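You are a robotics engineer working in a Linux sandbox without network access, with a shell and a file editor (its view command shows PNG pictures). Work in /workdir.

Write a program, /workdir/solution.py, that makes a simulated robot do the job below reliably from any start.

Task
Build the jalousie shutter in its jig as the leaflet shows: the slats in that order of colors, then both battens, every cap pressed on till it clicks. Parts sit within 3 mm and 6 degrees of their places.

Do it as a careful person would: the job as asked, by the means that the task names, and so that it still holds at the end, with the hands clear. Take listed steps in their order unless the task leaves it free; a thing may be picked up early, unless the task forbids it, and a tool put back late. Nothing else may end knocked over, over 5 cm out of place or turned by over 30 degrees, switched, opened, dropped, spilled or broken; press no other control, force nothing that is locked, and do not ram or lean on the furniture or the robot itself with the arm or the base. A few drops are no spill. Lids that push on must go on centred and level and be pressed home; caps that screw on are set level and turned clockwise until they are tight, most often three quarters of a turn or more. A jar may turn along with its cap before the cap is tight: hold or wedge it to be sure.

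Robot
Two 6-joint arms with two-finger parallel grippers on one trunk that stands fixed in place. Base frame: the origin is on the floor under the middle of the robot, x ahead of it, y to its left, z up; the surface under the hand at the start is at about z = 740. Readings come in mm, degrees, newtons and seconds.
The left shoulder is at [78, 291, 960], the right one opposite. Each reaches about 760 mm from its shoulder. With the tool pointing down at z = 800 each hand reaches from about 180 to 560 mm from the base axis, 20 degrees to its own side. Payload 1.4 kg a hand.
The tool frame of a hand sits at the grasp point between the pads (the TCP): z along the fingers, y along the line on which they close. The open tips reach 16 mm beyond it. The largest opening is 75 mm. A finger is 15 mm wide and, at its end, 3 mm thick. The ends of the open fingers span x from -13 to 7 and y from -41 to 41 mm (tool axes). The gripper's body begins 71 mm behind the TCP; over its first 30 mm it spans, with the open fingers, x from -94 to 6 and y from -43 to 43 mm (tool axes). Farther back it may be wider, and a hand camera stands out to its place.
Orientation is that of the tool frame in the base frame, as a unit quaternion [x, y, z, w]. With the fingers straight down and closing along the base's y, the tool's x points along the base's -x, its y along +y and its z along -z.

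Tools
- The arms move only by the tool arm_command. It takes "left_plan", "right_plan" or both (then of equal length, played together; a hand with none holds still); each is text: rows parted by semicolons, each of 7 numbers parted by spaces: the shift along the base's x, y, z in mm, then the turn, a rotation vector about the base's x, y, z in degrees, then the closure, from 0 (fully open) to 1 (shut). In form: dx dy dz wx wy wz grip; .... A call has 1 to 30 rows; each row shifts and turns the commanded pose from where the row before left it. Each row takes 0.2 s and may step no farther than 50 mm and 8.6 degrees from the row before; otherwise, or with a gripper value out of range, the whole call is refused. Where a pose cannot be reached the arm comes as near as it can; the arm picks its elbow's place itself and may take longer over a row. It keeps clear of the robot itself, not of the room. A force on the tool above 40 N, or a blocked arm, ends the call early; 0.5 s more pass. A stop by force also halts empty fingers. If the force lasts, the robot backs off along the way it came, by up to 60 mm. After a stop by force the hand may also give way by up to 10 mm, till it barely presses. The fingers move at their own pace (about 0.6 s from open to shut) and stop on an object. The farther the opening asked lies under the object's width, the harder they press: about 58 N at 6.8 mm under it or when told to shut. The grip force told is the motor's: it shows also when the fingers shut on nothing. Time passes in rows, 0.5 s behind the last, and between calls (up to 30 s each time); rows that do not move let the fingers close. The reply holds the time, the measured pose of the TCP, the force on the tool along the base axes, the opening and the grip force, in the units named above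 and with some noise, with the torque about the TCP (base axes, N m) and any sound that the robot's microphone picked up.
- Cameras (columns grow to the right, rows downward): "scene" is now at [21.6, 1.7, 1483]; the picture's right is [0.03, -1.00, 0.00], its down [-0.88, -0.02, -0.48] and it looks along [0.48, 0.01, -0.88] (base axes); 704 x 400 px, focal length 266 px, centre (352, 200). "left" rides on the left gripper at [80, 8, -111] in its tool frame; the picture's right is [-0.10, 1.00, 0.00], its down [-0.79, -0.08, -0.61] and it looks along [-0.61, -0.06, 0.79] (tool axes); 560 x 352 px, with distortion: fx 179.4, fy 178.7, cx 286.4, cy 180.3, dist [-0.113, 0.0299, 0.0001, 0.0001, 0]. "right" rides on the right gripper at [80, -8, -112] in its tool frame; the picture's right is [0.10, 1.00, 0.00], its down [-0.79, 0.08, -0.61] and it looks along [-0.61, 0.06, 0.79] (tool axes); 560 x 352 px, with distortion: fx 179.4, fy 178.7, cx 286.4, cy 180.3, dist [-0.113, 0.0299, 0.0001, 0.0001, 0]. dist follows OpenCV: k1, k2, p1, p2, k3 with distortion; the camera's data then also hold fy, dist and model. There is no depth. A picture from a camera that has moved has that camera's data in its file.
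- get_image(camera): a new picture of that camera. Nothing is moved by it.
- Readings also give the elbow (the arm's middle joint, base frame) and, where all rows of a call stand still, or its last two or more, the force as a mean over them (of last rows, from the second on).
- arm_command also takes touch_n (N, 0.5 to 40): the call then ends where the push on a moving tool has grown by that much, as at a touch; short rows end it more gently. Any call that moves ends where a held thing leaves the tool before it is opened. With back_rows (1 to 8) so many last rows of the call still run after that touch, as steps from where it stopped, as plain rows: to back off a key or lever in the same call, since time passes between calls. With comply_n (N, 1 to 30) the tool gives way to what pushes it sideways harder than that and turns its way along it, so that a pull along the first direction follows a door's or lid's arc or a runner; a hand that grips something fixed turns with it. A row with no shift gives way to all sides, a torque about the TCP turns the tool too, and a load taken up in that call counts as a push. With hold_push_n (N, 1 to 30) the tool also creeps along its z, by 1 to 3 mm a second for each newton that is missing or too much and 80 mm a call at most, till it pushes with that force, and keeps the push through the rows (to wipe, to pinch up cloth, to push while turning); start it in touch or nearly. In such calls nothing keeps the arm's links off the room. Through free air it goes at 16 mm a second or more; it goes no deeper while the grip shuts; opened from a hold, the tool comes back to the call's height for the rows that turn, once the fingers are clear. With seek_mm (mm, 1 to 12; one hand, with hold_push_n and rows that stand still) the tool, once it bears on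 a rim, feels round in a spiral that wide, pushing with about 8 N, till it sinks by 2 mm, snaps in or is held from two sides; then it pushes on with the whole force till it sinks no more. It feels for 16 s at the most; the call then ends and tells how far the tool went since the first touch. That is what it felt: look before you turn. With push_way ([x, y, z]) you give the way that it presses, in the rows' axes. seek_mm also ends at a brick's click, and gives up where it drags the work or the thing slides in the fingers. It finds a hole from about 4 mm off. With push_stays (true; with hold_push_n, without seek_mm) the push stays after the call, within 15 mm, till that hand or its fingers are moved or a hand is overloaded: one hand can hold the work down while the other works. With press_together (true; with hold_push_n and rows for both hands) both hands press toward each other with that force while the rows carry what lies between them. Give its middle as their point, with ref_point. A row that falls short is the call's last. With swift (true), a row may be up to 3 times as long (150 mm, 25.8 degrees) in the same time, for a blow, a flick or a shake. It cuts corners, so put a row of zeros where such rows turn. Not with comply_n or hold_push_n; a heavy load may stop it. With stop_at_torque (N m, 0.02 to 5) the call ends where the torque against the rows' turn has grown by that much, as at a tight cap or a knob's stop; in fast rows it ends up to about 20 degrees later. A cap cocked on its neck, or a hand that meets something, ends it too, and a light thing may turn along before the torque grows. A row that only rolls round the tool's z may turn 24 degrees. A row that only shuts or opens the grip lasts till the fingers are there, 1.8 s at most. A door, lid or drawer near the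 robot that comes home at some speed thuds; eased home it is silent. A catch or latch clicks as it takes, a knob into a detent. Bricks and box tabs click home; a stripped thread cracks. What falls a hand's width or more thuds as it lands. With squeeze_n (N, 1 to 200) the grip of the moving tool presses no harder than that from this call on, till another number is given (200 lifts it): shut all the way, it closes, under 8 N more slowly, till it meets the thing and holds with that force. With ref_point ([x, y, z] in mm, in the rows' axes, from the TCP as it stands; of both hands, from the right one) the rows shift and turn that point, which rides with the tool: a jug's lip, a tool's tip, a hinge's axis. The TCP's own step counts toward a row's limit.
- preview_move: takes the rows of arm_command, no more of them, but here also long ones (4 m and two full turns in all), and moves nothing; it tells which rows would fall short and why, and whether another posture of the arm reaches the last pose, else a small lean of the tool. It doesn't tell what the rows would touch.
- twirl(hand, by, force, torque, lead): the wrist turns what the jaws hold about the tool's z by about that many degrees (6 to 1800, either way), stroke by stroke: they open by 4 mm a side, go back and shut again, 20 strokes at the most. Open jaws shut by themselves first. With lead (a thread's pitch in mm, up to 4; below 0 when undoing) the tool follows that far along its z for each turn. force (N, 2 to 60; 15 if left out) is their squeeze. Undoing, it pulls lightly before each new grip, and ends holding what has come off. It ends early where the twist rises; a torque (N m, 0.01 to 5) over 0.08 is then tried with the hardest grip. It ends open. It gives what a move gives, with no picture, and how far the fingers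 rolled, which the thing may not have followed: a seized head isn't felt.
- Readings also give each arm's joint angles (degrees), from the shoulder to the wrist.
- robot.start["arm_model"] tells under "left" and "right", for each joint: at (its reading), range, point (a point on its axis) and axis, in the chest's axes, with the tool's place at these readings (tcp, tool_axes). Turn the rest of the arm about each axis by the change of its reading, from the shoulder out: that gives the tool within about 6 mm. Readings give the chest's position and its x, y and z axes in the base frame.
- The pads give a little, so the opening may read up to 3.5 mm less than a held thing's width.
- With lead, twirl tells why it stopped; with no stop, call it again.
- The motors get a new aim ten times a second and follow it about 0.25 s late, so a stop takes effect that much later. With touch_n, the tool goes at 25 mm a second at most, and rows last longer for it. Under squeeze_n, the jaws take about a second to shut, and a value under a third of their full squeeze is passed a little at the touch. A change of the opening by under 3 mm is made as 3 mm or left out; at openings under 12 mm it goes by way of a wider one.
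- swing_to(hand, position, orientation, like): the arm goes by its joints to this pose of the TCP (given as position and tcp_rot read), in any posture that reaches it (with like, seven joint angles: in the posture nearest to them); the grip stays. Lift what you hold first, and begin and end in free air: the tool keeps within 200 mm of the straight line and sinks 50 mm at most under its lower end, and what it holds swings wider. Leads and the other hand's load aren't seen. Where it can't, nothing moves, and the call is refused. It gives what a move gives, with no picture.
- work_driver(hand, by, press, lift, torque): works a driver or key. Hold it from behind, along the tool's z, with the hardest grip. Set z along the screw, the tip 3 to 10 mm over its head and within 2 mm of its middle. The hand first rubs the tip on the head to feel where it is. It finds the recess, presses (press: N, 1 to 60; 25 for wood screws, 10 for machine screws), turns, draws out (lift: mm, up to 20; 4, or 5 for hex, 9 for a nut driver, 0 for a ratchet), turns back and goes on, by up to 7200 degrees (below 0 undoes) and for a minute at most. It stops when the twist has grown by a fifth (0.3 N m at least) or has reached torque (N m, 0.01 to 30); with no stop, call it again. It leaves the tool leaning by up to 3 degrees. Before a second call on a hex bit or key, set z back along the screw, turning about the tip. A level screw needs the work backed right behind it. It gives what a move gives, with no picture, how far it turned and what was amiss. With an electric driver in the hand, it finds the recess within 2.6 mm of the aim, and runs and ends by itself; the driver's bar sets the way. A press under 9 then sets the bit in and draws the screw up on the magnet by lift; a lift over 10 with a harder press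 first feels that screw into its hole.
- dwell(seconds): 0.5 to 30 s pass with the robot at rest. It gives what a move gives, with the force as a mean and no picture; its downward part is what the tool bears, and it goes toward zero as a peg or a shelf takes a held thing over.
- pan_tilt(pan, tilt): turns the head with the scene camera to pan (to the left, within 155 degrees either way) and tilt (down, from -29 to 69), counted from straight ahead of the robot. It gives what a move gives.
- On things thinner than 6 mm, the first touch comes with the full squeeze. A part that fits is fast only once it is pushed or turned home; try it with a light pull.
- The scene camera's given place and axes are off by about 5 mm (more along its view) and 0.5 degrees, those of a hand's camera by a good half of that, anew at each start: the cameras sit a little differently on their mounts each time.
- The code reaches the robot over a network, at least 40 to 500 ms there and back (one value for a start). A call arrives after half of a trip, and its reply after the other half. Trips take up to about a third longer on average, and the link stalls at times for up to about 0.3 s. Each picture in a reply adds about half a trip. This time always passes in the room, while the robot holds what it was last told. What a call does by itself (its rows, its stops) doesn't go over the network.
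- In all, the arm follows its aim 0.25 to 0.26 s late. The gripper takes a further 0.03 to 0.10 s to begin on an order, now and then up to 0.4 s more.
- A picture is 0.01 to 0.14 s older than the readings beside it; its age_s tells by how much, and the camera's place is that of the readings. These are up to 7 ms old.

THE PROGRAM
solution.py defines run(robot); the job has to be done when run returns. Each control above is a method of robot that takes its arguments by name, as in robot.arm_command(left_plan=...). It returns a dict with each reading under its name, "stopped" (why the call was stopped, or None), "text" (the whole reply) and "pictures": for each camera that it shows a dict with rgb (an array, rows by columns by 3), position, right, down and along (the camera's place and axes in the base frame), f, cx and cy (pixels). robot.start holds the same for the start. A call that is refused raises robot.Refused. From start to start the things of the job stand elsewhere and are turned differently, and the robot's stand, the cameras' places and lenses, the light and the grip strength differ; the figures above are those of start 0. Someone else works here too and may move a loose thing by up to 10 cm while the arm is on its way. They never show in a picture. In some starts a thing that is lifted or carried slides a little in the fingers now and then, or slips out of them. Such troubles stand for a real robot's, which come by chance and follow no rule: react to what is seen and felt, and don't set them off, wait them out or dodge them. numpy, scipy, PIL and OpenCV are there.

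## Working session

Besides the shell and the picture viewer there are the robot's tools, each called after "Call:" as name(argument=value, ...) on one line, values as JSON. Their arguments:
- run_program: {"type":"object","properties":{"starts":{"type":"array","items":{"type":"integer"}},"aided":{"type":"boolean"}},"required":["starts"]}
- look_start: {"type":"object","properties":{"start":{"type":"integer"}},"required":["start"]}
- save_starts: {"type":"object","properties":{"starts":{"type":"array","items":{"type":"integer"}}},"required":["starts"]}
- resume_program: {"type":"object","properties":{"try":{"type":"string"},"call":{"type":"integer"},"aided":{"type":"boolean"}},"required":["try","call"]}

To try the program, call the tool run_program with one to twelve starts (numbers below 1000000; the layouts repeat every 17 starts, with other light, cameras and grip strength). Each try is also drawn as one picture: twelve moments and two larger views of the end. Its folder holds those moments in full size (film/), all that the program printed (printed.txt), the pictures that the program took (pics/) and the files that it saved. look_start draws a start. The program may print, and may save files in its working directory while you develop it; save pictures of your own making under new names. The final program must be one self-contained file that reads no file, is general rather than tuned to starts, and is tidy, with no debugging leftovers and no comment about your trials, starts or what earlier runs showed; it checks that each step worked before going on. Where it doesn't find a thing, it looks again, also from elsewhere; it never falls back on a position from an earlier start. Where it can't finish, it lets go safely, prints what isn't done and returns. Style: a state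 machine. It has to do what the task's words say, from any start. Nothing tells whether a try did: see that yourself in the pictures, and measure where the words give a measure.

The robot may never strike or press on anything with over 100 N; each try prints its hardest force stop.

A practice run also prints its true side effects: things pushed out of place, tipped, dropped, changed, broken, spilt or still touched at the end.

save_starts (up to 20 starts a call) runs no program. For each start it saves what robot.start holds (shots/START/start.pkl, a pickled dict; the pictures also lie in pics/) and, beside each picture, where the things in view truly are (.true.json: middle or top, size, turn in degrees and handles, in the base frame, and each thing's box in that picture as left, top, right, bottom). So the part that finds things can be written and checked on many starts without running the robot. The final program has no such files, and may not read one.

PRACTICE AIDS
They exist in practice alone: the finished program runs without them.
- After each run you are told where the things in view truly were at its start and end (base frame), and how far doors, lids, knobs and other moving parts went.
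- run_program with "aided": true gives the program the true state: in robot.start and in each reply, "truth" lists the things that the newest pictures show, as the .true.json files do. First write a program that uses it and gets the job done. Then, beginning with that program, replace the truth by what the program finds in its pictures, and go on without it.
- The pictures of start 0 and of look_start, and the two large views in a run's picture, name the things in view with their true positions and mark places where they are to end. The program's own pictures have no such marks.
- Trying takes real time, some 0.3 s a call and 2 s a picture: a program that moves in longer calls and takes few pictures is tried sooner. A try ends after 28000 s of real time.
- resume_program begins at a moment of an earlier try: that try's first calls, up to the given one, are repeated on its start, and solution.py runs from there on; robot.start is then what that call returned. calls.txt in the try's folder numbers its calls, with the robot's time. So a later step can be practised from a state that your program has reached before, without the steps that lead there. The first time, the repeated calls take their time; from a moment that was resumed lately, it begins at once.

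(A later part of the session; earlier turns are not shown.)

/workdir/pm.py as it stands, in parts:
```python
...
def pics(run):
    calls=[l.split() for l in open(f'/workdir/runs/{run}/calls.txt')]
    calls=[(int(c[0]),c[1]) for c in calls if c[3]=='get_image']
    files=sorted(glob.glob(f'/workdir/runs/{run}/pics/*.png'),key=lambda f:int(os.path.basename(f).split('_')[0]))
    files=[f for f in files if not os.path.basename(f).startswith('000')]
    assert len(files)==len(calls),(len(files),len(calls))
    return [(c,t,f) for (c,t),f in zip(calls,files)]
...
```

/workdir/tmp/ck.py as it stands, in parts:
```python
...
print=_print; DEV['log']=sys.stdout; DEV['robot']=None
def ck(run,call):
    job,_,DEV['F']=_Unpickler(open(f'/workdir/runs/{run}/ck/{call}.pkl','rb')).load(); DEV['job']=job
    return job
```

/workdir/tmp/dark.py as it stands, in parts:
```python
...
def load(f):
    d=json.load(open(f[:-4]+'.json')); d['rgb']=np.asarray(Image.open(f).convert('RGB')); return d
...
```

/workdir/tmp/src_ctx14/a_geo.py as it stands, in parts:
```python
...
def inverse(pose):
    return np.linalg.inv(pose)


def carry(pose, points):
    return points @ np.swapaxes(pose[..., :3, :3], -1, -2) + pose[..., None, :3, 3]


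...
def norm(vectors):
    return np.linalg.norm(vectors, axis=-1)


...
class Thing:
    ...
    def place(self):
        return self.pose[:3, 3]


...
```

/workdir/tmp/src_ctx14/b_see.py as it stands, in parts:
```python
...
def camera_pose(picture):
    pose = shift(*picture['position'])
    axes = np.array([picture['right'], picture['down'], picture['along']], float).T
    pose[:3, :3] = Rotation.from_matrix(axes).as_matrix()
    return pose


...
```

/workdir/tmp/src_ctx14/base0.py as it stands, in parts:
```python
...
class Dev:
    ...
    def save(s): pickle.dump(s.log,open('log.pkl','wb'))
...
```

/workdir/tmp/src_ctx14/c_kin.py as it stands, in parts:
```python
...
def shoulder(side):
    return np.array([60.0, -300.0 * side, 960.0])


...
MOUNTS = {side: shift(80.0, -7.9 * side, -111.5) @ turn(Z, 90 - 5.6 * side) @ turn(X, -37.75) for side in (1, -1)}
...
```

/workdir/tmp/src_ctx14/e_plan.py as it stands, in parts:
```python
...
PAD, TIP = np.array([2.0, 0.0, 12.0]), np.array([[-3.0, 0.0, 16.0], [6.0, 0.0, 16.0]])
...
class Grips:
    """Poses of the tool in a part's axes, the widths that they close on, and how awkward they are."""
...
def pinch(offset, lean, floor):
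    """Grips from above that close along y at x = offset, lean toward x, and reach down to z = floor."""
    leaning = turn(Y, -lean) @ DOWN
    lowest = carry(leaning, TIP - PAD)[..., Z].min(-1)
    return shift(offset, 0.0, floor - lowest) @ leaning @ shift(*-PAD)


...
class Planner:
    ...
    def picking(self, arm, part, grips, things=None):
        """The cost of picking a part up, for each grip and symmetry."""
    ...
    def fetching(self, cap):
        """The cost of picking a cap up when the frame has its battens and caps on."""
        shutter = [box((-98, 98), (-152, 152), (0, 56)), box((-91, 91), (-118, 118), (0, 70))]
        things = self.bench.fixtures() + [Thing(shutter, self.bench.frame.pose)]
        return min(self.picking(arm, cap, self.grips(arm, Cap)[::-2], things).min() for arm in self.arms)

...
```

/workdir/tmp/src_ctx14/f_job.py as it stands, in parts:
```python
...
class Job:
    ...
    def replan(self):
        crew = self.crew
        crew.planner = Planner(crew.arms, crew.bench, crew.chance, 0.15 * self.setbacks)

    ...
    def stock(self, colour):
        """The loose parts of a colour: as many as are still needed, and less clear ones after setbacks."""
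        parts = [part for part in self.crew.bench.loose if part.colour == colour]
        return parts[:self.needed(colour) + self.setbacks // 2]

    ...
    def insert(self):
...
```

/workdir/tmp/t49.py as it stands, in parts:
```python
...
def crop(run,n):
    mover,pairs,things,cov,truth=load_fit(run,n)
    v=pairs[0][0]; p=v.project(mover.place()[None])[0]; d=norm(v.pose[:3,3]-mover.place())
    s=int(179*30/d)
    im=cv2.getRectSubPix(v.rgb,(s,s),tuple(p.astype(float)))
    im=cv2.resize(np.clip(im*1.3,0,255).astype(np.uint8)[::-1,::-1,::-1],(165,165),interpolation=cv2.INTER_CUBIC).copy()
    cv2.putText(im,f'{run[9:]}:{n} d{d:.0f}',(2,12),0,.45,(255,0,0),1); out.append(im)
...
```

View /workdir/tmp/z.png

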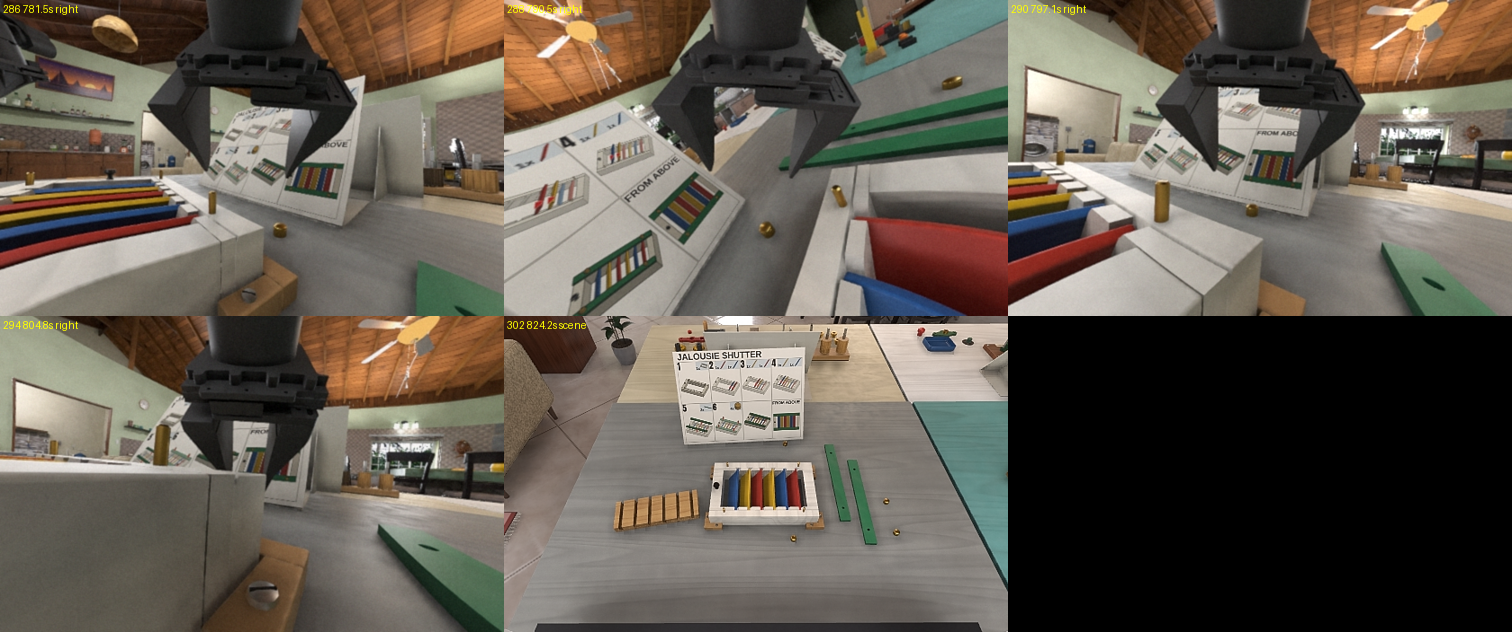

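```bash
cd /workdir && cat tmp/ck.py; cat tmp/t84.py; sed -n '60,100p' src/c_kin.py; sed -n 275,285p src/e_plan.py; grep -n "STRAIGHTEST" src/*.py; sed -n '1358,1400p' runs/044_start281/dev.txt | cut -c1-230
```

```text
import sys,os
os.environ.setdefault('OMP_NUM_THREADS','1')
from common import *
def load_all(run=None):
    src=''.join(open(f).read() for f in sorted(glob.glob('/workdir/src/[a-h]_*.py')))
    return src+"\nRESUME=STOP=PATCH=None\n"+open('/workdir/src/z_dev.py').read()
exec(load_all())
print=_print; DEV['log']=sys.stdout; DEV['robot']=None
def ck(run,call):
    job,_,DEV['F']=_Unpickler(open(f'/workdir/runs/{run}/ck/{call}.pkl','rb')).load(); DEV['job']=job
    return job
exec(open('/workdir/tmp/ck.py').read())
sys.path.insert(0,'/workdir')
from pm import pics
import json
for c,t,f in pics('042_start269'):
    if c in (446,449,465,480,487):
        p=json.load(open(f[:-4]+'.json')); T=camera_pose(p)@inverse(MOUNTS[-1]); q,span=solve_joints(-1,T)
        J=jacobian(-1,q); J[:3]/=np.radians(1000); J[3:]/=1
        print(c,'q',q.round(),'span %.0f'%span,'z',T[:3,2],'y',T[:3,1],'N per Nm',np.abs(np.linalg.inv(J.T)[:3]).max(0).round())
fine=Planner.shank_room
for name,fn in (('old',lambda tools,o,t:np.full(len(tools),5.)),('new',fine)):
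    Planner.shank_room=staticmethod(fn)
    for call in (285,341,375,432,501):
        job=ck('033_start218',call); t0=time.time(); job.choose(); pl=job.crew.planner
        msg=''
        if job.berth.kind is Batten or call==285: msg=[round(pl.fetching(c),1) for c in job.stock('brass')]
        tool=job.best_turn()
        print(name,call,job.berth.name,job.arm.name,type(job.part).__name__,carry(inverse(job.crew.bench.frame.pose),job.part.place()[None]).round(),'cost',job.grip.costs,'z',tool[:3,2],'y',tool[:3,1],'shank %.1f'%fine(tool[None],job.grip.widths[0]+GAPE,job.crew.bench.things(job.part))[0],msg,'%.0fs'%(time.time()-t0))
def gravity_load(side, joints):
    """Roughly the torque, in N m, that the arm's own weight puts on each joint."""
    frames = chain(side, joints)
    places = frames[..., :3, 3]
    centres = np.stack([(places[..., 1, :] + places[..., 2, :]) / 2, (places[..., 2, :] + places[..., 3, :]) / 2,
                        places[..., 4, :], carry(frames[..., 6, :, :], np.array([[-35.0, 0, -100]]))[..., 0, :]], -2)
    weights = np.array([15.0, 10.0, 7.0, 8.0]) * (np.array([1, 2, 3, 5]) >= np.arange(6)[:, None])
    levers = weights @ centres - weights.sum(1)[:, None] * places[..., :6, :]
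    return (np.cross(levers, (0, 0, -0.001)) * joint_axes(side, frames)).sum(-1)


def finger(side):
    """The tip, the shank and the root of a shut finger, in the tool's axes."""
    end, waist = grid((-3, 6), (0, 3.5 * side), (16,)), grid((-20, 6), (0, 6.5 * side), (-6,))
    root = grid((-62, 6), (side, 26 * side), (-58,))
    return [Solid(np.vstack([end, waist])), Solid(np.vstack([waist, root])), box((-90, 6), (0, 26 * side), (-71, -58))]


def camera_body(side):
    """A hand's camera and its strut, in the tool's axes."""
    strut = [end + grid((-4, 4), (-4, 4), (-4, 4)) for end in ((-15, 0, -140), (84, -8 * side, -126))]
    return [Solid(carry(MOUNTS[side], grid((-11, 11), (-11, 11), (-22, 0)))), Solid(np.vstack(strut))]


def skin(solids, spacings, margins):
    """Rows of a point on these solids and the distance that it has to keep from things."""
    clouds = [solid.skin(spacing) for solid, spacing in zip(solids, spacings)]
    return np.vstack([np.c_[cloud, np.full(len(cloud), margin)] for cloud, margin in zip(clouds, margins)])


MOUNTS = {side: shift(80.0, -7.9 * side, -111.5) @ turn(Z, 90 - 5.6 * side) @ turn(X, -37.75) for side in (1, -1)}
FINGERS = {side: finger(side) for side in (1, -1)}
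PALM = [box((-94, 6), (-45, 45), (-101, -63)), lathe([(33, -101), (33, -195)], x=-44.0, facets=8)]
CAMERA = {side: camera_body(side) for side in (1, -1)}
LINKS = {1: box((-40, 40), (-40, 40), (-30, UPPER_ARM + 30)), 2: box((-60, 35), (-38, 38), (-30, FOREARM + 25)),
         3: box((-30, WRIST_LINK + 30), (-38, 38), (-35, 60))}
ROUND_WRIST = box((-55, WRIST_LINK + 55), (-63, 63), (-60, 85))
FINGER_SKIN = skin(FINGERS[1], (7, 16, 35), (0.0, 1.5, 5.0))
SHANK_SKIN = FINGERS[1][1].skin(6)
PALM_SKIN = {side: skin(PALM + CAMERA[side], (35, 40, 14, 20), (6.0, 10.0, 1.5, 3.0)) for side in (1, -1)}
LINK_SKIN = {joint: solid.skin(55 if joint == 1 else 32) for joint, solid in LINKS.items()}
        return [Berth('the table', Cap, 'brass', spot, tilts=tilts)
                for spot in spots[distance(spots[:, :3, 3], self.bench.things()) > 45]]

    def relays(self, berth):
        """Free spots from which a cap can go straight to its berth, and what that costs."""
        if berth not in self.spots:
            grips = [self.onward(arm, berth, self.grips(arm, Cap), 0).shortlist(8, self.chance) for arm in self.arms]
            costs = {spot: min((self.picking(arm, Cap(spot.home), some).min(1) + some.costs).min(initial=np.inf)
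                               for arm, some in zip(self.arms, grips)) for spot in self.free_spots()}
            self.spots[berth] = [(spot, costs[spot] + RELAY_COST) for spot in sorted(costs, key=costs.get)
                                 if np.isfinite(costs[spot])]
src/c_kin.py:8:STRAIGHTEST_ELBOW, LONGEST_SPAN = 20.0, 515.0
src/c_kin.py:335:            order[2] = max(order[2], STRAIGHTEST_ELBOW)
[587 1575s/1973s]    chose right [ 754. -382.  747.] pad [0. 0. 3.] z [ 0.79  0.   -0.61] cost [4.17]
[587 1575s/1973s] STATE examine cap 4 right
[588 1583s/1979s]       call arm_command right 24  F [-12.1, 2.9, 2.2] w 75.0  
[589 1583s/1980s]       picture right
[589 1583s/1981s]     f348 Frame n=136 share=0.57 merit=0.41 [(41, 42), (45, 98), (44, 100)] moved [ 0.44 -0.35  0.75 -0.07 -0.17 -0.1 ] sd [0.49 0.89 0.49 0.07 0.09 0.1 ]
[590 1591s/1987s]       call arm_command right 22  F [-14.5, -5.0, 0.8] w 75.0  
[591 1591s/1988s]       picture right
[591 1591s/1988s]     f349 Frame n=57 share=0.75 merit=0.60 [(24, 32), (33, 44)] moved [-0.13 -0.3  -0.11 -0.02  0.06  0.01] sd [0.3  0.22 0.34 0.1  0.08 0.08]
[591 1591s/1989s]     f350 Cap n=25 share=0.96 merit=0.92 [(25, 26)] moved [ 3.44  0.58  0.5  -0.   -0.    0.  ] sd [1.65 1.72 0.82 0.3  0.3  1.2 ]
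[591 1591s/1989s]     locate True [ 110.3 -358.9    7.5] truth err [-0.7  0.1  0.5]
[591 1591s/1989s]     f351 attitude [-0.  0.  1.] [[756.0, -379.0, 747.0]]
[591 1591s/1989s]     f352 Cap n=25 share=0.96 merit=0.92 [(25, 26)] moved [-0.01 -0.09  0.01 -0.   -0.   -0.  ] sd [1.06 1.1  0.73 0.3  0.3  0.6 ]
[591 1591s/1989s]     locate True [ 111.9 -360.3    7.1] truth err [ 0.9 -1.3  0.1]
[591 1591s/1989s]    chose right [ 759. -383.  747.] pad [0. 0. 3.] z [ 0.79  0.   -0.61] cost [4.17]
[591 1591s/1989s] STATE pick cap 4 right
[592 1596s/1992s]       call arm_command right 12  F [-5.2, 0.8, 2.8] w 75.0  
[593 1596s/1993s]       picture right
[593 1596s/1993s]     f353 Cap n=25 share=0.96 merit=0.92 [(25, 26)] moved [ 0.03  0.1  -0.22 -0.01 -0.01 -0.  ] sd [1.68 0.4  0.84 0.3  0.3  1.2 ]
[593 1596s/1993s]     locate True [ 111.9 -360.2    6.9] truth err [ 0.9 -1.2 -0.1]
[594 1598s/1994s]       call arm_command right 7  F [-7.1, 1.3, 3.1] w 30.4  
[595 1600s/1996s]       call arm_command right 7  F [-6.3, 0.6, 3.4] w 30.4  
[595 1600s/1996s]     settled right [-1.14  1.81  0.71  0.08  0.03  0.16] q [-6. 75. 44.  6. 92. -4.]
[596 1600s/1996s]       picture right
[596 1600s/1996s]     f354 Cap n=26 share=1.00 merit=1.00 [(26, 26)] moved [ 0.03  0.88 -0.29 -0.01 -0.01 -0.  ] sd [1.37 0.41 0.54 0.3  0.3  0.6 ]
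[596 1600s/1996s]     locate True [ 111.9 -359.3    6.6] truth err [ 0.9 -0.3 -0.4]
[597 1602s/1998s]       call arm_command right 8  F [12.1, -1.3, -0.5] w 30.4  
[598 1604s/1999s]       call arm_command right 7  F [2.6, -0.2, 2.5] w 30.4  
[598 1604s/1999s]     settled right [ 0.71 -0.63  1.38  0.15  0.23 -0.2 ] q [-6. 79. 41.  5. 92. -4.]
[599 1606s/2001s]       call arm_command right 4  F [10.2, -0.1, -0.1] w 14.3  
[600 1608s/2004s]       call arm_command right 9  F [13.2, -1.9, -2.9] w 14.3  
[600 1608s/2004s]     line end right [-1.28 -1.14 -0.72 -0.17  0.23 -0.15]
[600 1608s/2004s] STATE carry cap 4 right
[600 1608s/2004s] STATE present cap 4 right
[601 1614s/2010s]       call arm_command right 23  F [7.4, 5.7, -2.0] w 14.3  
[602 1621s/2021s]       call arm_command left 24  F [1.8, 0.2, 4.0] w 75.0  
[603 1621s/2021s]       picture left
[603 1621s/2022s]     f355 Frame n=65 share=0.94 merit=0.90 [(14, 15), (52, 54)] moved [ 0.29 -0.53  0.6  -0.07 -0.13 -0.07] sd [0.5  0.28 0.21 0.09 0.08 0.09]
[604 1621s/2023s]       picture right
[604 1621s/2023s]     f356 Frame n=128 share=0.74 merit=0.52 [(38, 56), (10, 17), (46, 48), (34, 51)] moved [-0.03  0.46  0.15  0.02 -0.06  0.09] sd [0.21 0.32 0.29 0.06 0.07 0.08]
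[604 1621s/2023s]     f357 Pin n=14 share=0.93 merit=0.89 [(14, 15)] moved [ 0.    0.   -0.    0.01  0.09  0.  ] sd [0.01 0.01 0.01 0.42 0.14 0.01]
[604 1621s/2024s]     f358 Pin n=15 share=0.88 merit=0.79 [(15, 17)] moved [-0.    0.    0.    0.42 -0.15  0.  ] sd [0.01 0.01 0.01 0.16 0.21 0.01]
[604 1621s/2024s]     f359 Cap n=35 share=0.81 merit=0.63 [(15, 23), (17, 20)] moved [ 0.27  0.48  0.85 -0.37  0.43 -0.  ] sd [0.48 0.48 0.39 1.37 1.18 1.2 ]
[604 1621s/2024s]     locate True [-81.3 110.6  96.4] truth err [-0.3 -0.4  0.4] in berth axes [ 1.24  0.62 33.39 -0.64  0.44 -0.14]
```

```bash
cd /workdir && cat > tmp/t86.py <<'E'
exec(open('/workdir/tmp/ck.py').read())
leans=np.r_[25:45:5,45:61:2.5]
print('leans',leans)
def table(job,caps=None):
    job.replan(); pl=job.crew.planner; pl.whim=0
    for cap in caps or job.stock('brass'):
        if norm((cap.place()-shoulder(1))[:2])<560: continue
        print(cap.place().round(), 'dist',norm((cap.place()-shoulder(1))[:2]).round(),'fetching %.1f'%pl.fetching(cap))
        for floor in (1.5,2.5,4,6):
            for off in (0,2):
                g=Grips(pinch(off,leans,floor-7),16,0)
                print('   floor',floor,'off',off,np.min([pl.picking(arm,cap,g).min(1) for arm in pl.arms],0).round(1))
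for run,call in (('044_start278',284),('044_start281',587)):
    job=ck(run,call); job.crew.bench.loose=job.crew.bench.loose
    import glob
    print(run,job.state.__name__)
    table(job)
print(pinch(2.0,np.array([50.0]),-5.5)[0], carry(pinch(2.0,np.array([50.0]),-5.5)[0],TIP))
E
cd tmp && python3 t86.py
```

```text
leans [25.  30.  35.  40.  45.  47.5 50.  52.5 55.  57.5 60. ]
044_start278 examine
[ 722. -123.  747.] dist 685.0 fetching inf
   floor 1.5 off 0 [ inf  inf  inf  inf  inf  inf 42.8  inf  inf  inf  inf]
   floor 1.5 off 2 [ inf  inf  inf  inf  inf  inf 43.8  inf  inf  inf  inf]
   floor 2.5 off 0 [inf inf inf inf inf inf 4.6 inf inf inf inf]
   floor 2.5 off 2 [inf inf inf inf inf inf 5.5 inf inf inf inf]
   floor 4 off 0 [ inf  inf  inf  inf  inf  inf  4.4 41.4  inf  inf  inf]
   floor 4 off 2 [ inf  inf  inf  inf  inf  inf  4.9 41.6  inf  inf  inf]
   floor 6 off 0 [ inf  inf  inf  inf  inf  inf  4.  41.4  inf  inf  inf]
   floor 6 off 2 [inf inf inf inf inf inf 4.8 3.  inf inf inf]
044_start281 examine
[ 754. -382.  747.] dist 699.0 fetching 1.3
   floor 1.5 off 0 [ inf  inf  inf  inf  inf 40.4  1.8  1.5 40.8  inf  inf]
   floor 1.5 off 2 [ inf  inf  inf  inf  inf  inf  2.1  1.5 40.8  inf  inf]
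   floor 2.5 off 0 [ inf  inf  inf  inf  inf 40.4  1.8  1.4  2.5  inf  inf]
   floor 2.5 off 2 [inf inf inf inf inf inf 2.1 1.5 2.5 inf inf]
   floor 4 off 0 [ inf  inf  inf  inf  inf 40.4  1.8  1.4  1.8  inf  inf]
   floor 4 off 2 [inf inf inf inf inf inf 2.  1.4 1.9 inf inf]
   floor 6 off 0 [ inf  inf  inf  inf  inf 40.4  1.8  1.3  1.5  inf  inf]
   floor 6 off 2 [inf inf inf inf inf inf 2.  1.4 1.5 inf inf]
[[-0.64  0.    0.77 -5.91]
 [ 0.    1.    0.    0.  ]
 [-0.77  0.   -0.64  9.38]
 [ 0.    0.    0.    1.  ]] [[ 8.28  0.    1.39]
 [ 2.49  0.   -5.5 ]]
```

```bash
cd /workdir && python3 - <<'E'
import sys
sys.path.insert(0,'/workdir')
from pm import pics
print(' '.join('%d%s'%(c,f.split('_')[-1][0]) for c,t,f in pics('043_start278') if c>=260))
E
grep -v "arm_command\|get_image" runs/043_start278/calls.txt; python3 pm.py 043_start278 385 560 8 0.42
```

```text
260l 264l 265r 268s 270r 272r 274r 277r 288s 290r 293r 299l 302l 304l 312r 313l 316r 317l 321r 322l 326l 327r 330s 332r 335r 343l 344r 347l 348r 353l 354r 357l 358r 362l 363r 367l 368r 371s 373r 375r 377r 380r 387l 388r 392l 393r 398l 399r 413s 415l 417l 420l 423l 430r 431l 435r 436l 440r 441l 455s 457r 459r 461r 463s 465r 467r 469r 472r 478l 479r 481l 482r 487l 488r 490l 491r 496l 497r 500l 501r 510s 512r 515r 517r 520r 527l 528r 532l 533r 536l 537r 542l 543r 546l 547r 556s 558r 560r 562r 565r 571l 572r 574l 575r 580l 581r 583l 584r 589l 590r 592l 593r 607s 609r 611r 613r 616r 623l 624r 626l 627r 633l 634r 641l 642r 646l 647r 649l 650r 660s 662r 664r 667r 670r 677l 678r 680l 681r
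1 1.4 s swing_to
3 6.6 s swing_to
5 12.6 s pan_tilt
7 17.0 s swing_to
27 79.7 s swing_to
600 1740.2 s swing_to
```

View /workdir/tmp/z.png

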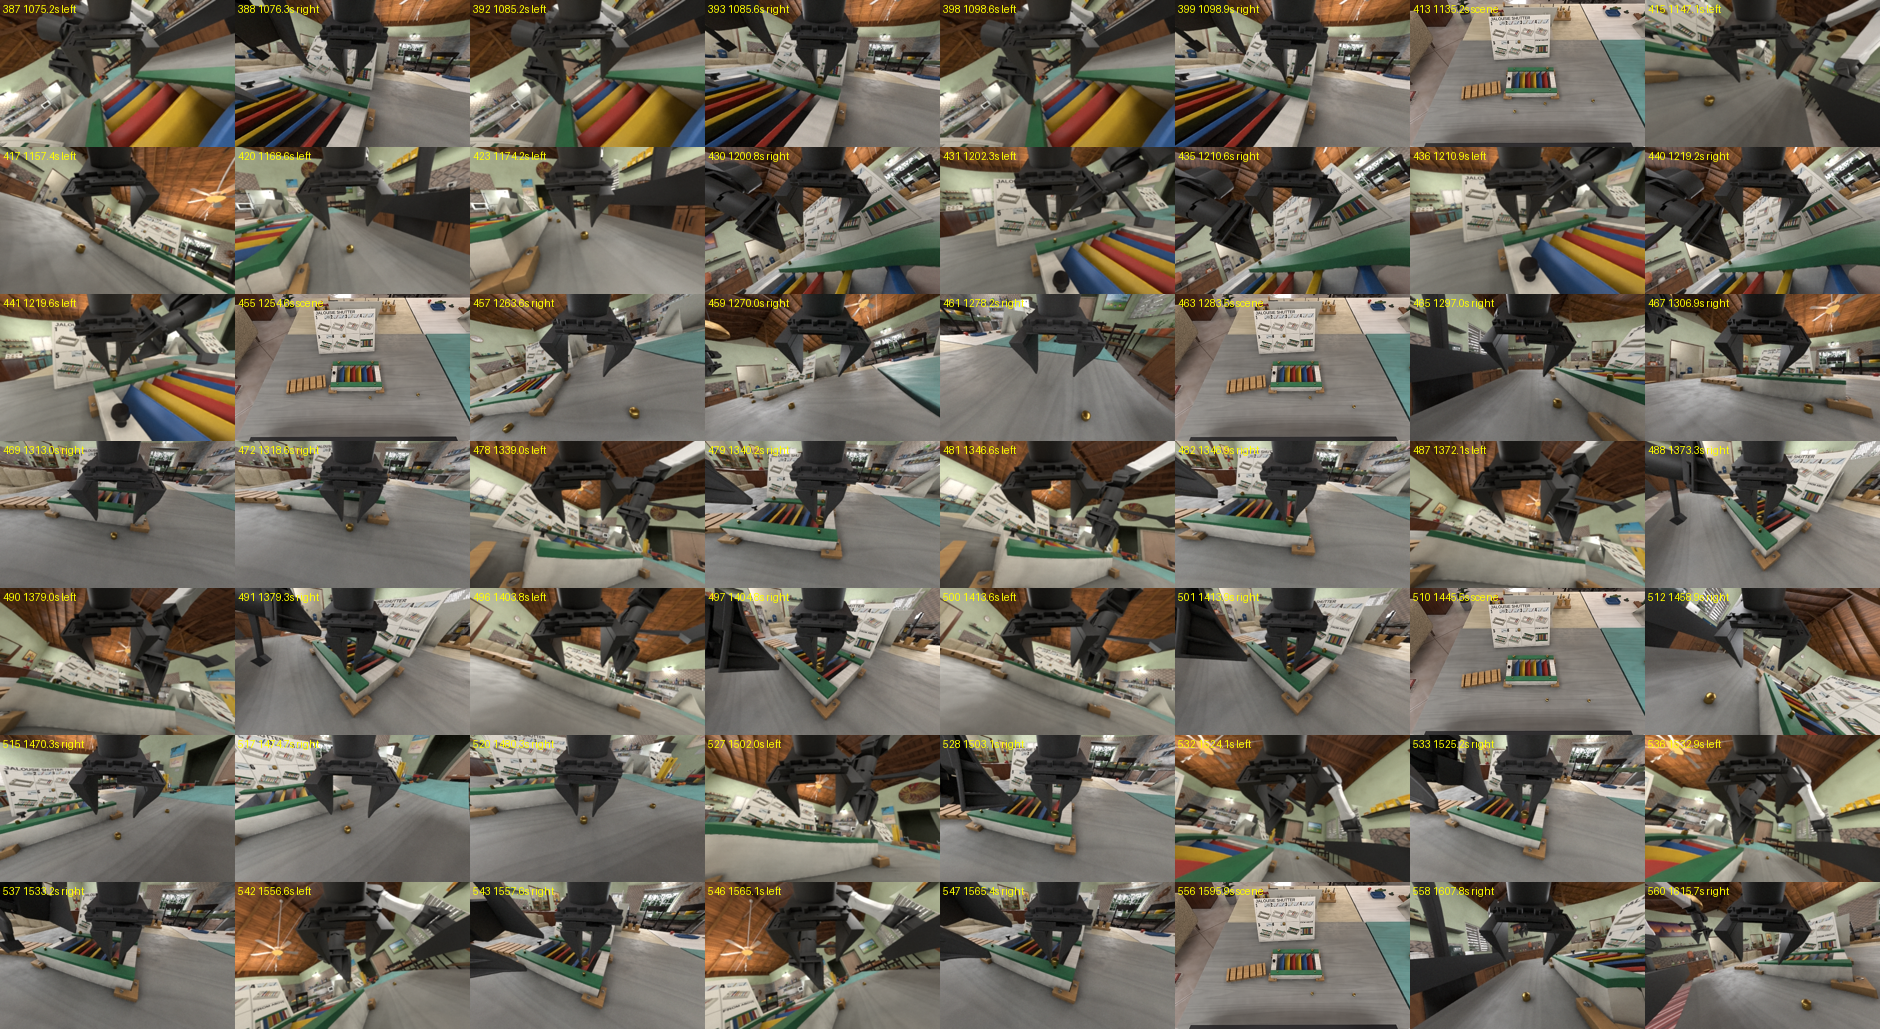

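```bash
cd /workdir && cat > tmp/t87.py <<'E'
exec(open('/workdir/tmp/ck.py').read())
sys.path.insert(0,'/workdir')
from pm import pics
import json
from PIL import Image, ImageDraw
P={c:f for c,t,f in pics('043_start278')}
ims=[]
for l,r in ((481,482),(490,491),(500,501),(527,528),(536,537),(546,547),(574,575),(583,584),(592,593),(626,627)):
    pr=json.load(open(P[r][:-4]+'.json')); pl=json.load(open(P[l][:-4]+'.json'))
    tip=carry(camera_pose(pr)@inverse(MOUNTS[1]),np.array([[2,0,14.]]))
    for c,p in ((l,pl),(r,pr)):
        q=carry(inverse(camera_pose(p)),tip)[0]; x=q[:2]/q[2]; r2=x@x; x=x*(1-0.113*r2+0.03*r2*r2)
        u,v=(x*179+(p['cx'],p['cy'])).round().astype(int)
        im=Image.open(P[c]).convert('RGB').crop((u-35,v-35,u+35,v+35)).rotate(180).resize((350,350),Image.BICUBIC)
        ImageDraw.Draw(im).text((3,3),'%d %.0fmm'%(c,norm(q)),fill=(255,255,0)); ims.append(im)
W=Image.new('RGB',(350*5,350*4))
for i,im in enumerate(ims): W.paste(im,(350*((i//2)%5),350*((i%2)+2*(i//10))))
W.save('/workdir/tmp/z.png')
E
cd tmp && python3 t87.py; sed -n '1140,1192p' ../runs/044_start281/dev.txt | cut -c1-200 | grep -v "call \|picture"; cat ../src/b_see.py
```

```text
[501 1345s/1665s]     line end left [ 2.56 -2.15  4.07 -0.33 -0.4  -0.29]
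[501 1345s/1665s] STATE carry cap 2 left
[501 1345s/1665s] STATE present cap 2 left
[505 1361s/1687s]     f290 Frame n=120 share=0.59 merit=0.45 [(46, 79), (10, 17), (12, 18), (16, 36), (36, 52)] moved [ 0.36  0.72  0.22  0.06 -0.17  0.08] sd [0.26 0.35 0.29 0.07 0.07 0.07]
[506 1361s/1689s]     f291 Frame n=161 share=0.92 merit=0.84 [(53, 53), (17, 17), (92, 105)] moved [-0.46 -0.55  0.07 -0.03  0.12 -0.05] sd [0.29 0.22 0.26 0.04 0.07 0.08]
[506 1361s/1689s]     f292 Pin n=17 share=1.00 merit=1.00 [(17, 17)] moved [-0.    0.    0.    0.43 -0.12  0.  ] sd [0.01 0.01 0.01 0.13 0.15 0.01]
[506 1361s/1689s]     f293 Pin n=17 share=1.00 merit=1.00 [(16, 17)] moved [ 0.    0.    0.    0.19 -0.28  0.  ] sd [0.01 0.01 0.01 0.29 0.19 0.01]
[506 1361s/1689s]     f294 Cap n=18 share=0.50 merit=0.34 [(0, 16), (17, 20)] moved [-0.04  0.16  0.53 -0.22 -0.17 -0.01] sd [1.3 0.8 0.5 1.2 1.4 1.2]
[506 1361s/1691s]     f295 Cap n=19 share=0.51 merit=0.35 [(1, 17), (17, 20)] moved [-0.26  0.27  0.79 -1.42 -2.28 -0.04] sd [0.98 0.66 0.6  2.42 3.99 1.99]
[506 1361s/1691s]     locate False [ 79.4 112.3  94.6] truth err [ 0.4 -0.7 -0.4] in berth axes [-2.35  2.   31.67  0.16  1.39  0.04]
[506 1361s/1691s] PRINT present: the part is not seen in the hand
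[506 1361s/1691s] STATE recover cap 2 left
[506 1361s/1691s] STATE carry cap 2 left
[506 1361s/1691s] STATE present cap 2 left
[511 1384s/1720s]     f296 Frame n=68 share=0.79 merit=0.65 [(29, 29), (10, 17), (21, 35), (5, 5)] moved [ 0.13  0.14  0.28  0.03 -0.06  0.  ] sd [0.23 0.44 0.25 0.05 0.08 0.07]
[512 1384s/1722s]     f297 Frame n=157 share=0.93 merit=0.84 [(46, 46), (16, 17), (95, 105)] moved [0.05 0.61 0.06 0.01 0.03 0.05] sd [0.26 0.18 0.21 0.03 0.06 0.07]
[512 1384s/1722s]     f298 Pin n=17 share=1.00 merit=1.00 [(17, 17)] moved [ 0.   -0.    0.    0.17 -0.21 -0.  ] sd [0.01 0.01 0.01 0.15 0.19 0.01]
[512 1384s/1722s]     f299 Pin n=16 share=0.94 merit=0.89 [(16, 17)] moved [ 0.    0.    0.    0.28 -0.3   0.  ] sd [0.01 0.01 0.01 0.3  0.21 0.01]
[512 1384s/1722s]     f300 Cap n=24 share=0.73 merit=0.50 [(10, 13), (14, 20)] moved [-0.47  0.25  0.87  0.1  -0.14  0.02] sd [0.84 0.59 0.45 1.2  1.41 1.2 ]
[512 1384s/1724s]     f301 Cap n=25 share=0.76 merit=0.52 [(10, 13), (15, 20)] moved [-0.53  0.33  0.97  0.08 -1.    0.09] sd [0.84 0.57 0.55 2.33 4.02 1.99]
[512 1384s/1724s]     locate True [ 82.5 112.1  97.7] truth err [-0.5 -0.9  0.7] in berth axes [ 0.78  1.74 34.75 -0.06  0.02  0.17]
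[512 1384s/1724s] STATE align cap 2 left
[517 1399s/1739s]     settled left [ 0.15 -0.45  0.82 -0.22  0.01  0.03] q [15. 75. 40.  8. 80. -4.]
[519 1399s/1742s]     f302 Frame n=75 share=0.77 merit=0.59 [(26, 28), (9, 15), (37, 55)] moved [ 0.06 -0.99  0.58 -0.04 -0.07 -0.08] sd [0.3  0.28 0.2  0.07 0.08 0.08]
[519 1399s/1742s]     f303 Pin n=17 share=1.00 merit=1.00 [(17, 17)] moved [-0.    0.    0.    0.28 -0.07  0.  ] sd [0.01 0.01 0.01 0.14 0.18 0.01]
[519 1399s/1743s]     f304 Pin n=10 share=0.67 merit=0.53 [(9, 15)] moved [ 0.    0.   -0.    0.1   0.12  0.  ] sd [0.01 0.01 0.01 0.41 0.25 0.01]
[519 1399s/1743s]     f305 Cap n=14 share=0.48 merit=0.36 [(6, 9), (7, 20)] moved [-0.29 -0.16  0.76 -0.08  0.05 -0.  ] sd [0.68 0.53 0.48 1.1  0.73 1.2 ]
[519 1399s/1744s]     f306 Cap n=19 share=0.51 merit=0.35 [(2, 15), (17, 22)] moved [-0.68  0.19 -0.8  -1.61 -2.4  -0.04] sd [1.02 0.63 0.6  2.45 4.35 1.99]
[519 1399s/1744s]     locate False [ 82.6 108.9  75.6] truth err [-0.4 -1.1  0.6] in berth axes [ 0.93 -1.45 12.64 -0.3  -0.04  0.03]
[519 1399s/1744s] PRINT align: the part is not seen in the hand
[519 1399s/1744s] STATE recover cap 2 left
[520 1404s/1750s]     line end left [ 1.08  0.    3.81 -0.1  -0.49 -0.1 ]
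[520 1404s/1750s] STATE carry cap 2 left


# ---------------------------------------------------------------- pictures

# Hue, its tolerance, and the saturation from which a colour counts in full.
HUES = {'red': (3, 12, 0.5), 'yellow': (48, 10, 0.55), 'blue': (218, 22, 0.35), 'green': (143, 20, 0.24),
        'brass': (42, 22, 0.45)}
# How far an edge is off in a picture (pixels) and in the model (mm), and how much an outline swells or shifts (pixels).
NOISE, ROUGHNESS, FRINGE = 0.7, 0.4, 0.4


def sample(image, pixels):
    where = pixels.reshape(len(pixels), -1, 2).astype(np.float32)
    values = cv2.remap(image, where[..., 0], where[..., 1], cv2.INTER_LINEAR, borderMode=cv2.BORDER_REPLICATE)
    return values.reshape(pixels.shape[:-1] + image.shape[2:])


def balanced(rgb):
    """Brightens a dark picture, so that its edges count in full, and takes out the colour cast."""
    rgb = rgb * max(1.0, 160 / float(np.percentile(rgb[::4, ::4], 90) + 1))
    pixels = rgb[::4, ::4].reshape(-1, 3) + 1
    greys = pixels[(pixels.min(1) > 0.75 * pixels.max(1)) & (pixels.min(1) > 50)]
    return rgb / np.median(greys / greys.mean(1, keepdims=True), 0) if len(greys) > 200 else rgb


class Lens:
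    def __init__(self, picture):
        self.focal = np.array([picture['f'], picture.get('fy', picture['f'])], float)
        self.centre = np.array([picture['cx'], picture['cy']], float)
        self.distortion = np.array(picture.get('dist', np.zeros(5)), float)
        self.size = np.array(picture['rgb'].shape[1::-1])

    def pixels(self, points):
        """Where points, given in the camera's axes, appear."""
        flat = points[..., :2] / np.maximum(points[..., 2:], 1.0)
        square = np.minimum((flat ** 2).sum(-1, keepdims=True), 25.0)
        k1, k2, p1, p2, k3 = self.distortion
        skew = 2 * flat[..., :1] * flat[..., 1:] * (p1, p2) + (square + 2 * flat ** 2) * (p2, p1)
        return (flat * (1 + square * (k1 + square * (k2 + square * k3))) + skew) * self.focal + self.centre

    def rays(self, pixels):
        if not len(pixels):
            return np.zeros((0, 3))
        flat = (np.asarray(pixels, float).reshape(-1, 1, 2) - self.centre) / self.focal
        flat = cv2.undistortPointsIter(flat, np.eye(3), self.distortion, None, None, (cv2.TERM_CRITERIA_COUNT, 30, 0))
        return unit(np.c_[flat[:, 0], np.ones(len(flat))])

    def covers(self, points, border=4):
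        pixels = self.pixels(points)
        return (points[..., Z] > 15) & (pixels > border).all(-1) & (pixels < self.size - 1 - border).all(-1)


def camera_pose(picture):
    pose = shift(*picture['position'])
    axes = np.array([picture['right'], picture['down'], picture['along']], float).T
    pose[:3, :3] = Rotation.from_matrix(axes).as_matrix()
    return pose


def hidden(points, eye, things, grown):
    result = np.zeros(len(points), bool)
    for thing in things:
        back = inverse(thing.pose)
        local, local_eye = carry(back, points), carry(back, eye[None])[0]
        for solid in thing.solids:
            result |= solid.hides(local, local_eye, grown)
    return result


class View:
    """A camera at a pose, the robot's parts that may be in its way, and its picture once it is taken."""

    def __init__(self, lens, pose, robot_parts, rgb=None):
        self.lens, self.pose, self.robot_parts, self.shades = lens, pose, robot_parts, {}
        if rgb is not None:
            self.rgb = balanced(np.asarray(rgb, np.float32))
            self.hue, saturation, value = cv2.split(cv2.cvtColor(self.rgb, cv2.COLOR_RGB2HSV))
            self.saturation = saturation * value / (value + 8)

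    def shade(self, colour):
        """An image that rises by about one from the surroundings into a thing of this colour."""
        if colour not in self.shades:
            if colour not in HUES:
                self.shades[colour] = {'white': self.rgb.min(2) / 20, 'black': self.rgb.max(2) / -30,
                                       'bronze': self.rgb[..., 2] / -20}[colour]
            else:
                hue, tolerance, full = HUES[colour]
                off = np.abs((self.hue - hue + 180) % 360 - 180)
                self.shades[colour] = (np.clip((tolerance - off) / 5 + 1, 0, 1)
                                       * np.clip(self.saturation / full * 1.6 - 0.6, 0, 1.3))
        return self.shades[colour]

    def project(self, points):
        return self.lens.pixels(carry(inverse(self.pose), points))

    def on_level(self, pixels, height):
        """Where the rays through these pixels meet a level plane."""
        rays, eye = self.lens.rays(pixels) @ self.pose[:3, :3].T, self.pose[:3, 3]
        return eye + rays * (height - eye[Z]) / np.minimum(rays[:, Z:], -1e-3)

    def shows(self, points, others):
        eye = self.pose[:3, 3]
        return (self.lens.covers(carry(inverse(self.pose), points))
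                & ~hidden(points, eye, others, 0.5) & ~hidden(points, eye, self.robot_parts, 1.5))

    def before_green(self, points, things):
        """Tells which points have a batten behind them; another batten does not stand out from it."""
        eye = self.pose[:3, 3]
        return hidden(eye + 10 * (points - eye), eye, [thing for thing in things if thing.colour == 'green'], 2.0)

    def before_yellow(self, points, things):
        """Tells which points have a yellow slat in the frame behind them; brass does not stand out from it."""
        eye = self.pose[:3, 3]
        top, floor = (eye + (points - eye) * (height - eye[Z]) / np.minimum(points[:, Z:] - eye[Z], -1.0)
                      for height in (TABLE + FRAME_TOP, TABLE + FRAME_TOP / 2))
        yellow, green = ([thing for thing in things if thing.colour == colour] for colour in ('yellow', 'green'))
        return hidden(floor, eye, yellow, 3.0) & ~hidden(top, eye, green, -1.5)


class Edges:
    """The edge points of a thing that a view should show."""

    def __init__(self, view, thing, things):
        self.view, self.thing = view, thing
        rows = thing.edges(carry(inverse(thing.pose), view.pose[None, :3, 3])[0])
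        points, eye = carry(thing.pose, rows[:, 0]), view.pose[:3, 3]
        others = [other for other in things if other is not thing]
        shown = view.shows(points, others) & ~hidden(points, eye, [thing], -0.2 - 0.3 * thing.rounding)
        if isinstance(thing, Batten):
            shown &= ~view.before_green(points, others)
        if isinstance(thing, Cap):
            within = carry(thing.pose, rows[:, 0] + 2.5 * rows[:, 2])
            shown &= ~view.before_yellow(points, things) & ~hidden(within, eye, view.robot_parts, 1.5)
        rows = rows[shown]
        self.points = carry(thing.pose, rows[:, 0])
        self.pixels = view.project(self.points)
        slopes = np.stack([(view.project(self.points + 0.01 * axis) - self.pixels) * 100 for axis in np.eye(3)], 2)
        tangent, inward = (np.einsum('nij,nj->ni', slopes, rows[:, k] @ thing.pose[:3, :3].T) for k in (1, 2))
        self.tangents = unit(tangent)
        self.normals = self.tangents[:, ::-1] * (-1, 1)
        self.normals *= np.sign((self.normals * inward).sum(1))[:, None]
        self.gradients = np.einsum('ni,nij->nj', self.normals, slopes)
        self.tolerances = np.hypot(NOISE, ROUGHNESS * norm(self.gradients))
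        self.offsets = self.trust = np.zeros(len(rows))

    def slopes(self, mover):
        """How the points move along their normals, in pixels, as the thing or the camera moves."""
        lever = np.cross(self.points - mover.pose[:3, 3], self.gradients) * np.radians(1)
        return np.c_[self.gradients, lever] * (-1 if mover is self.view else 1)

    def fringes(self, mover):
        """How they move as the whole outline swells, and as the picture of a camera that is taken as known shifts."""
        return np.c_[np.ones(len(self.points)), self.normals * (mover is not self.view)]

    def search(self, reach):
        """Finds the picture's edge near each point, along its normal."""
        if not len(self.points):
            return self
        steps = np.arange(-np.ceil(reach) - 3, np.ceil(reach) + 3.1, 0.5)
        pixels = (self.pixels[:, None, None] + self.normals[:, None, None] * steps[:, None, None]
                  + self.tangents[:, None, None] * np.array([-0.8, 0, 0.8])[:, None])
        colours = sample(self.view.rgb, pixels).mean(2)
        shade = sample(self.view.shade(self.thing.colour), pixels).mean(2)
        change = colours[:, 2:] - colours[:, :-2]
        change = norm(change[:, :-2] + 2 * change[:, 1:-1] + change[:, 2:]) / 7
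        before, peak, after, steps = change[:, :-2], change[:, 1:-1], change[:, 2:], steps[3:-3]
        trust = np.clip(shade[:, 5:-1] - shade[:, :-6], 0, 1) * np.clip(peak / 8 - 0.25, 0, 1)
        trust *= (peak >= before) & (peak > after)
        best = np.arange(len(trust)), (trust * np.sqrt(peak) * np.exp(-0.5 * (steps / reach) ** 2)).argmax(1)
        bend = np.minimum(before[best] - 2 * peak[best] + after[best], -1e-6)
        self.offsets = steps[best[1]] + np.clip(0.25 * (before[best] - after[best]) / bend, -0.5, 0.5)
        self.trust = trust[best]
        return self


def spread(mover, sizes, about=None):
    """The covariance of a pose that may be off by these shifts and turns, along the axes of `about`."""
    about = shift(*mover.pose[:3, 3]) if about is None else about
    axes, slopes = about[:3, :3], np.zeros((6, 6))
    slopes[:3, :3] = slopes[3:, 3:] = axes
    slopes[:3, 3:] = np.cross(axes.T, mover.pose[:3, 3] - about[:3, 3]).T * np.radians(1)
    return slopes @ np.diag(np.square(sizes)) @ slopes.T


def blur(mover, pairs, things, covariance):
    """By how many pixels the edges may be off."""
    slopes = np.vstack([Edges(view, thing, things).slopes(mover) for view, thing in pairs])
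    return np.sqrt(np.percentile(((slopes @ covariance) * slopes).sum(1), 80)) if len(slopes) else 0.0


class Fit:
    """Moves a thing or a camera until the pictured edges agree with the model's.

    `pairs` lists the views and things to compare, and `covariance` tells how far the pose may be off.
    `share` is the part of the edges that agree, `support` that part for the direction in which it is least,
    and `merit` a blend of the two; `surprise` tells by how many standard deviations the pose has moved.
    """

    def __init__(self, mover, pairs, things, covariance, guess=np.zeros(6)):
        start, prior = mover.pose, block_diag(inverse(covariance), np.eye(3 * len(pairs)) / FRINGE ** 2)
        mover.pose = moved(start, guess)
        reach = np.clip(blur(mover, pairs, things, covariance) * 1.5, 2, 8)
        for radius in [*np.geomspace(reach, 1.5, 2 + int(np.log(reach) * 2.5)), 1.5]:
            self.edges = [Edges(view, thing, things).search(radius) for view, thing in pairs]
            offsets, trust, tolerances = (np.concatenate([getattr(edges, name) for edges in self.edges])
                                          for name in ('offsets', 'trust', 'tolerances'))
            fringes = block_diag(*[edges.fringes(mover) for edges in self.edges])
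            slopes = np.c_[np.vstack([edges.slopes(mover) for edges in self.edges]), fringes] / tolerances[:, None]
            misses = offsets = offsets / tolerances
            pull = prior[:, :6] @ difference(mover.pose, start)
            for _ in range(5):
                weights = trust / (1 + (1.5 * misses / radius) ** 2) ** 2
                normal = slopes.T @ (slopes * weights[:, None]) + prior
                step = np.linalg.solve(normal, slopes.T @ (weights * offsets) + pull)
                misses = offsets - slopes @ step
            mover.pose = moved(mover.pose, step[:6])
        self.pose, self.covariance = mover.pose, inverse(normal)[:6, :6]
        self.information, self.pull = inverse(self.covariance) - prior[:6, :6], slopes[:, :6].T @ (weights * misses)
        agree = (np.abs(misses) < 1.15) & (trust > 0.25)
        self.count, self.share = int(agree.sum()), agree.sum() / max(len(agree), 1)
        self.support = eigvalsh(slopes[agree].T @ slopes[agree] + prior / 20, slopes.T @ slopes + prior / 20)[0]
        self.merit, change = (2 * self.share + self.support) / 3, difference(start, mover.pose)
        self.surprise = np.sqrt(change @ prior[:6, :6] @ change)


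def best_fit(mover, pairs, things, covariance, enough, tries):
    """Fits from the given pose and, until a fit has `enough` merit, from other likely ones."""
    start, best, chance = mover.pose, None, np.random.default_rng(0)
    for attempt in range(tries):
        mover.pose = start
        fit = Fit(mover, pairs, things, covariance, chance.multivariate_normal(np.zeros(6), covariance) * (attempt > 0))
        if best is None or fit.count * fit.merit ** 2 > best.count * best.merit ** 2:
            best = fit
        if best.merit >= enough:
            break
    mover.pose = best.pose
    return best


def hollowness(view, cap, things):
    """How much a dark hole speaks for a cap's mouth being where its pose has it; zero if the mouth is not shown."""
    rings = carry(cap.pose @ turn(Z, np.arange(0.0, 360.0, 20.0)), MOUTH + grid((1.0, 5.8), (0,), (0,)))
    if unit(view.pose[:3, 3] - cap.place()) @ cap.pose[:3, Z] > -0.35 or not view.shows(rings[:, 0], things).all():
        return 0.0
    hole, ring = sample(view.rgb, view.project(rings))[..., :2].mean(2).T
    return np.clip(0.75 - np.percentile(hole, 25) / (np.percentile(ring, 20) + 1), -0.2, 0.3)


def find_attitude(cap, views, things):
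    """Finds whether a cap stands, lies, or rests on its dome."""
    heading, tilt = np.vstack([(0, 0), (0, 180), grid(np.arange(0, 360, 20), (90,))]).T
    height = np.where(tilt == 90, CAP_RADIUS, CAP_HEIGHT / 2)
    others, scores, poses = [thing for thing in things if thing is not cap], [], []
    for cap.pose in shift(*cap.place()[:2], TABLE + height) @ turn(Z, heading) @ turn(Y, tilt):
        fit = Fit(cap, [(view, cap) for view in views], things, spread(cap, (1.5, 1.5, 0.5, 0.3, 0.3, 6)))
        scores.append(fit.share + sum(hollowness(view, cap, others) for view in views) + 0.05 * cap.stands())
        poses.append(fit.pose)
    cap.pose = poses[np.argmax(scores)]


def turn_to_frame(view, frame, things, swing):
    """Turns a camera, by up to `swing` about each axis, to where the frame's edges lie best."""
    edges = Edges(view, frame, things)
    if not len(edges.points):
        return
    light = cv2.GaussianBlur(view.rgb.min(2), (0, 0), 1.5)
    rise = np.dstack([cv2.Sobel(light, cv2.CV_32F, 1, 0), cv2.Sobel(light, cv2.CV_32F, 0, 1)]) / 8
    coarse, fine = np.arange(-swing, swing + 0.1, 1.5), np.arange(-swing, swing + 0.1, 0.6)
    turns = grid(fine, fine, coarse) @ view.pose[:3, :3].T
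    flow = np.stack([edges.pixels - view.project(carry(moved(view.pose, np.r_[0, 0, 0, axis]) @ inverse(view.pose),
                                                       edges.points)) for axis in np.eye(3)])
    scores = []
    for part in np.array_split(turns, 8):
        found = sample(rise, edges.pixels + np.tensordot(part, flow, 1))
        scores.append(np.tanh(((found * edges.normals).sum(2) - np.abs((found * edges.tangents).sum(2))) / 4).sum(1))
    view.pose = moved(view.pose, np.r_[0, 0, 0, turns[np.concatenate(scores).argmax()]])


def sweep(view, thing, things, reach, step, yaws=(0.0,), width=1.2):
    """Slides and turns a thing on the table to where its outline stands out most; tells how much it does."""
    steps = np.arange(-reach, reach + 0.1, step)
    offsets, shade = grid(steps, steps, (0,)), view.shade(thing.colour)
    start, best = thing.pose, (0.0, thing.pose)
    for yaw in yaws:
        thing.pose = moved(start, (0, 0, 0, 0, 0, yaw))
        edges = Edges(view, thing, things)
        few = slice(None, None, len(edges.points) // 70 + 1)
        if len(edges.points) > 5:
            pixels, across = view.project(edges.points[few] + offsets[:, None]), edges.normals[few] * width
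            scores = np.clip(sample(shade, pixels + across) - sample(shade, pixels - across), -0.5, 1).mean(1)
            if scores.max() > best[0]:
                best = scores.max(), shift(*offsets[scores.argmax()]) @ thing.pose
    thing.pose = best[1]
    return best[0]
```

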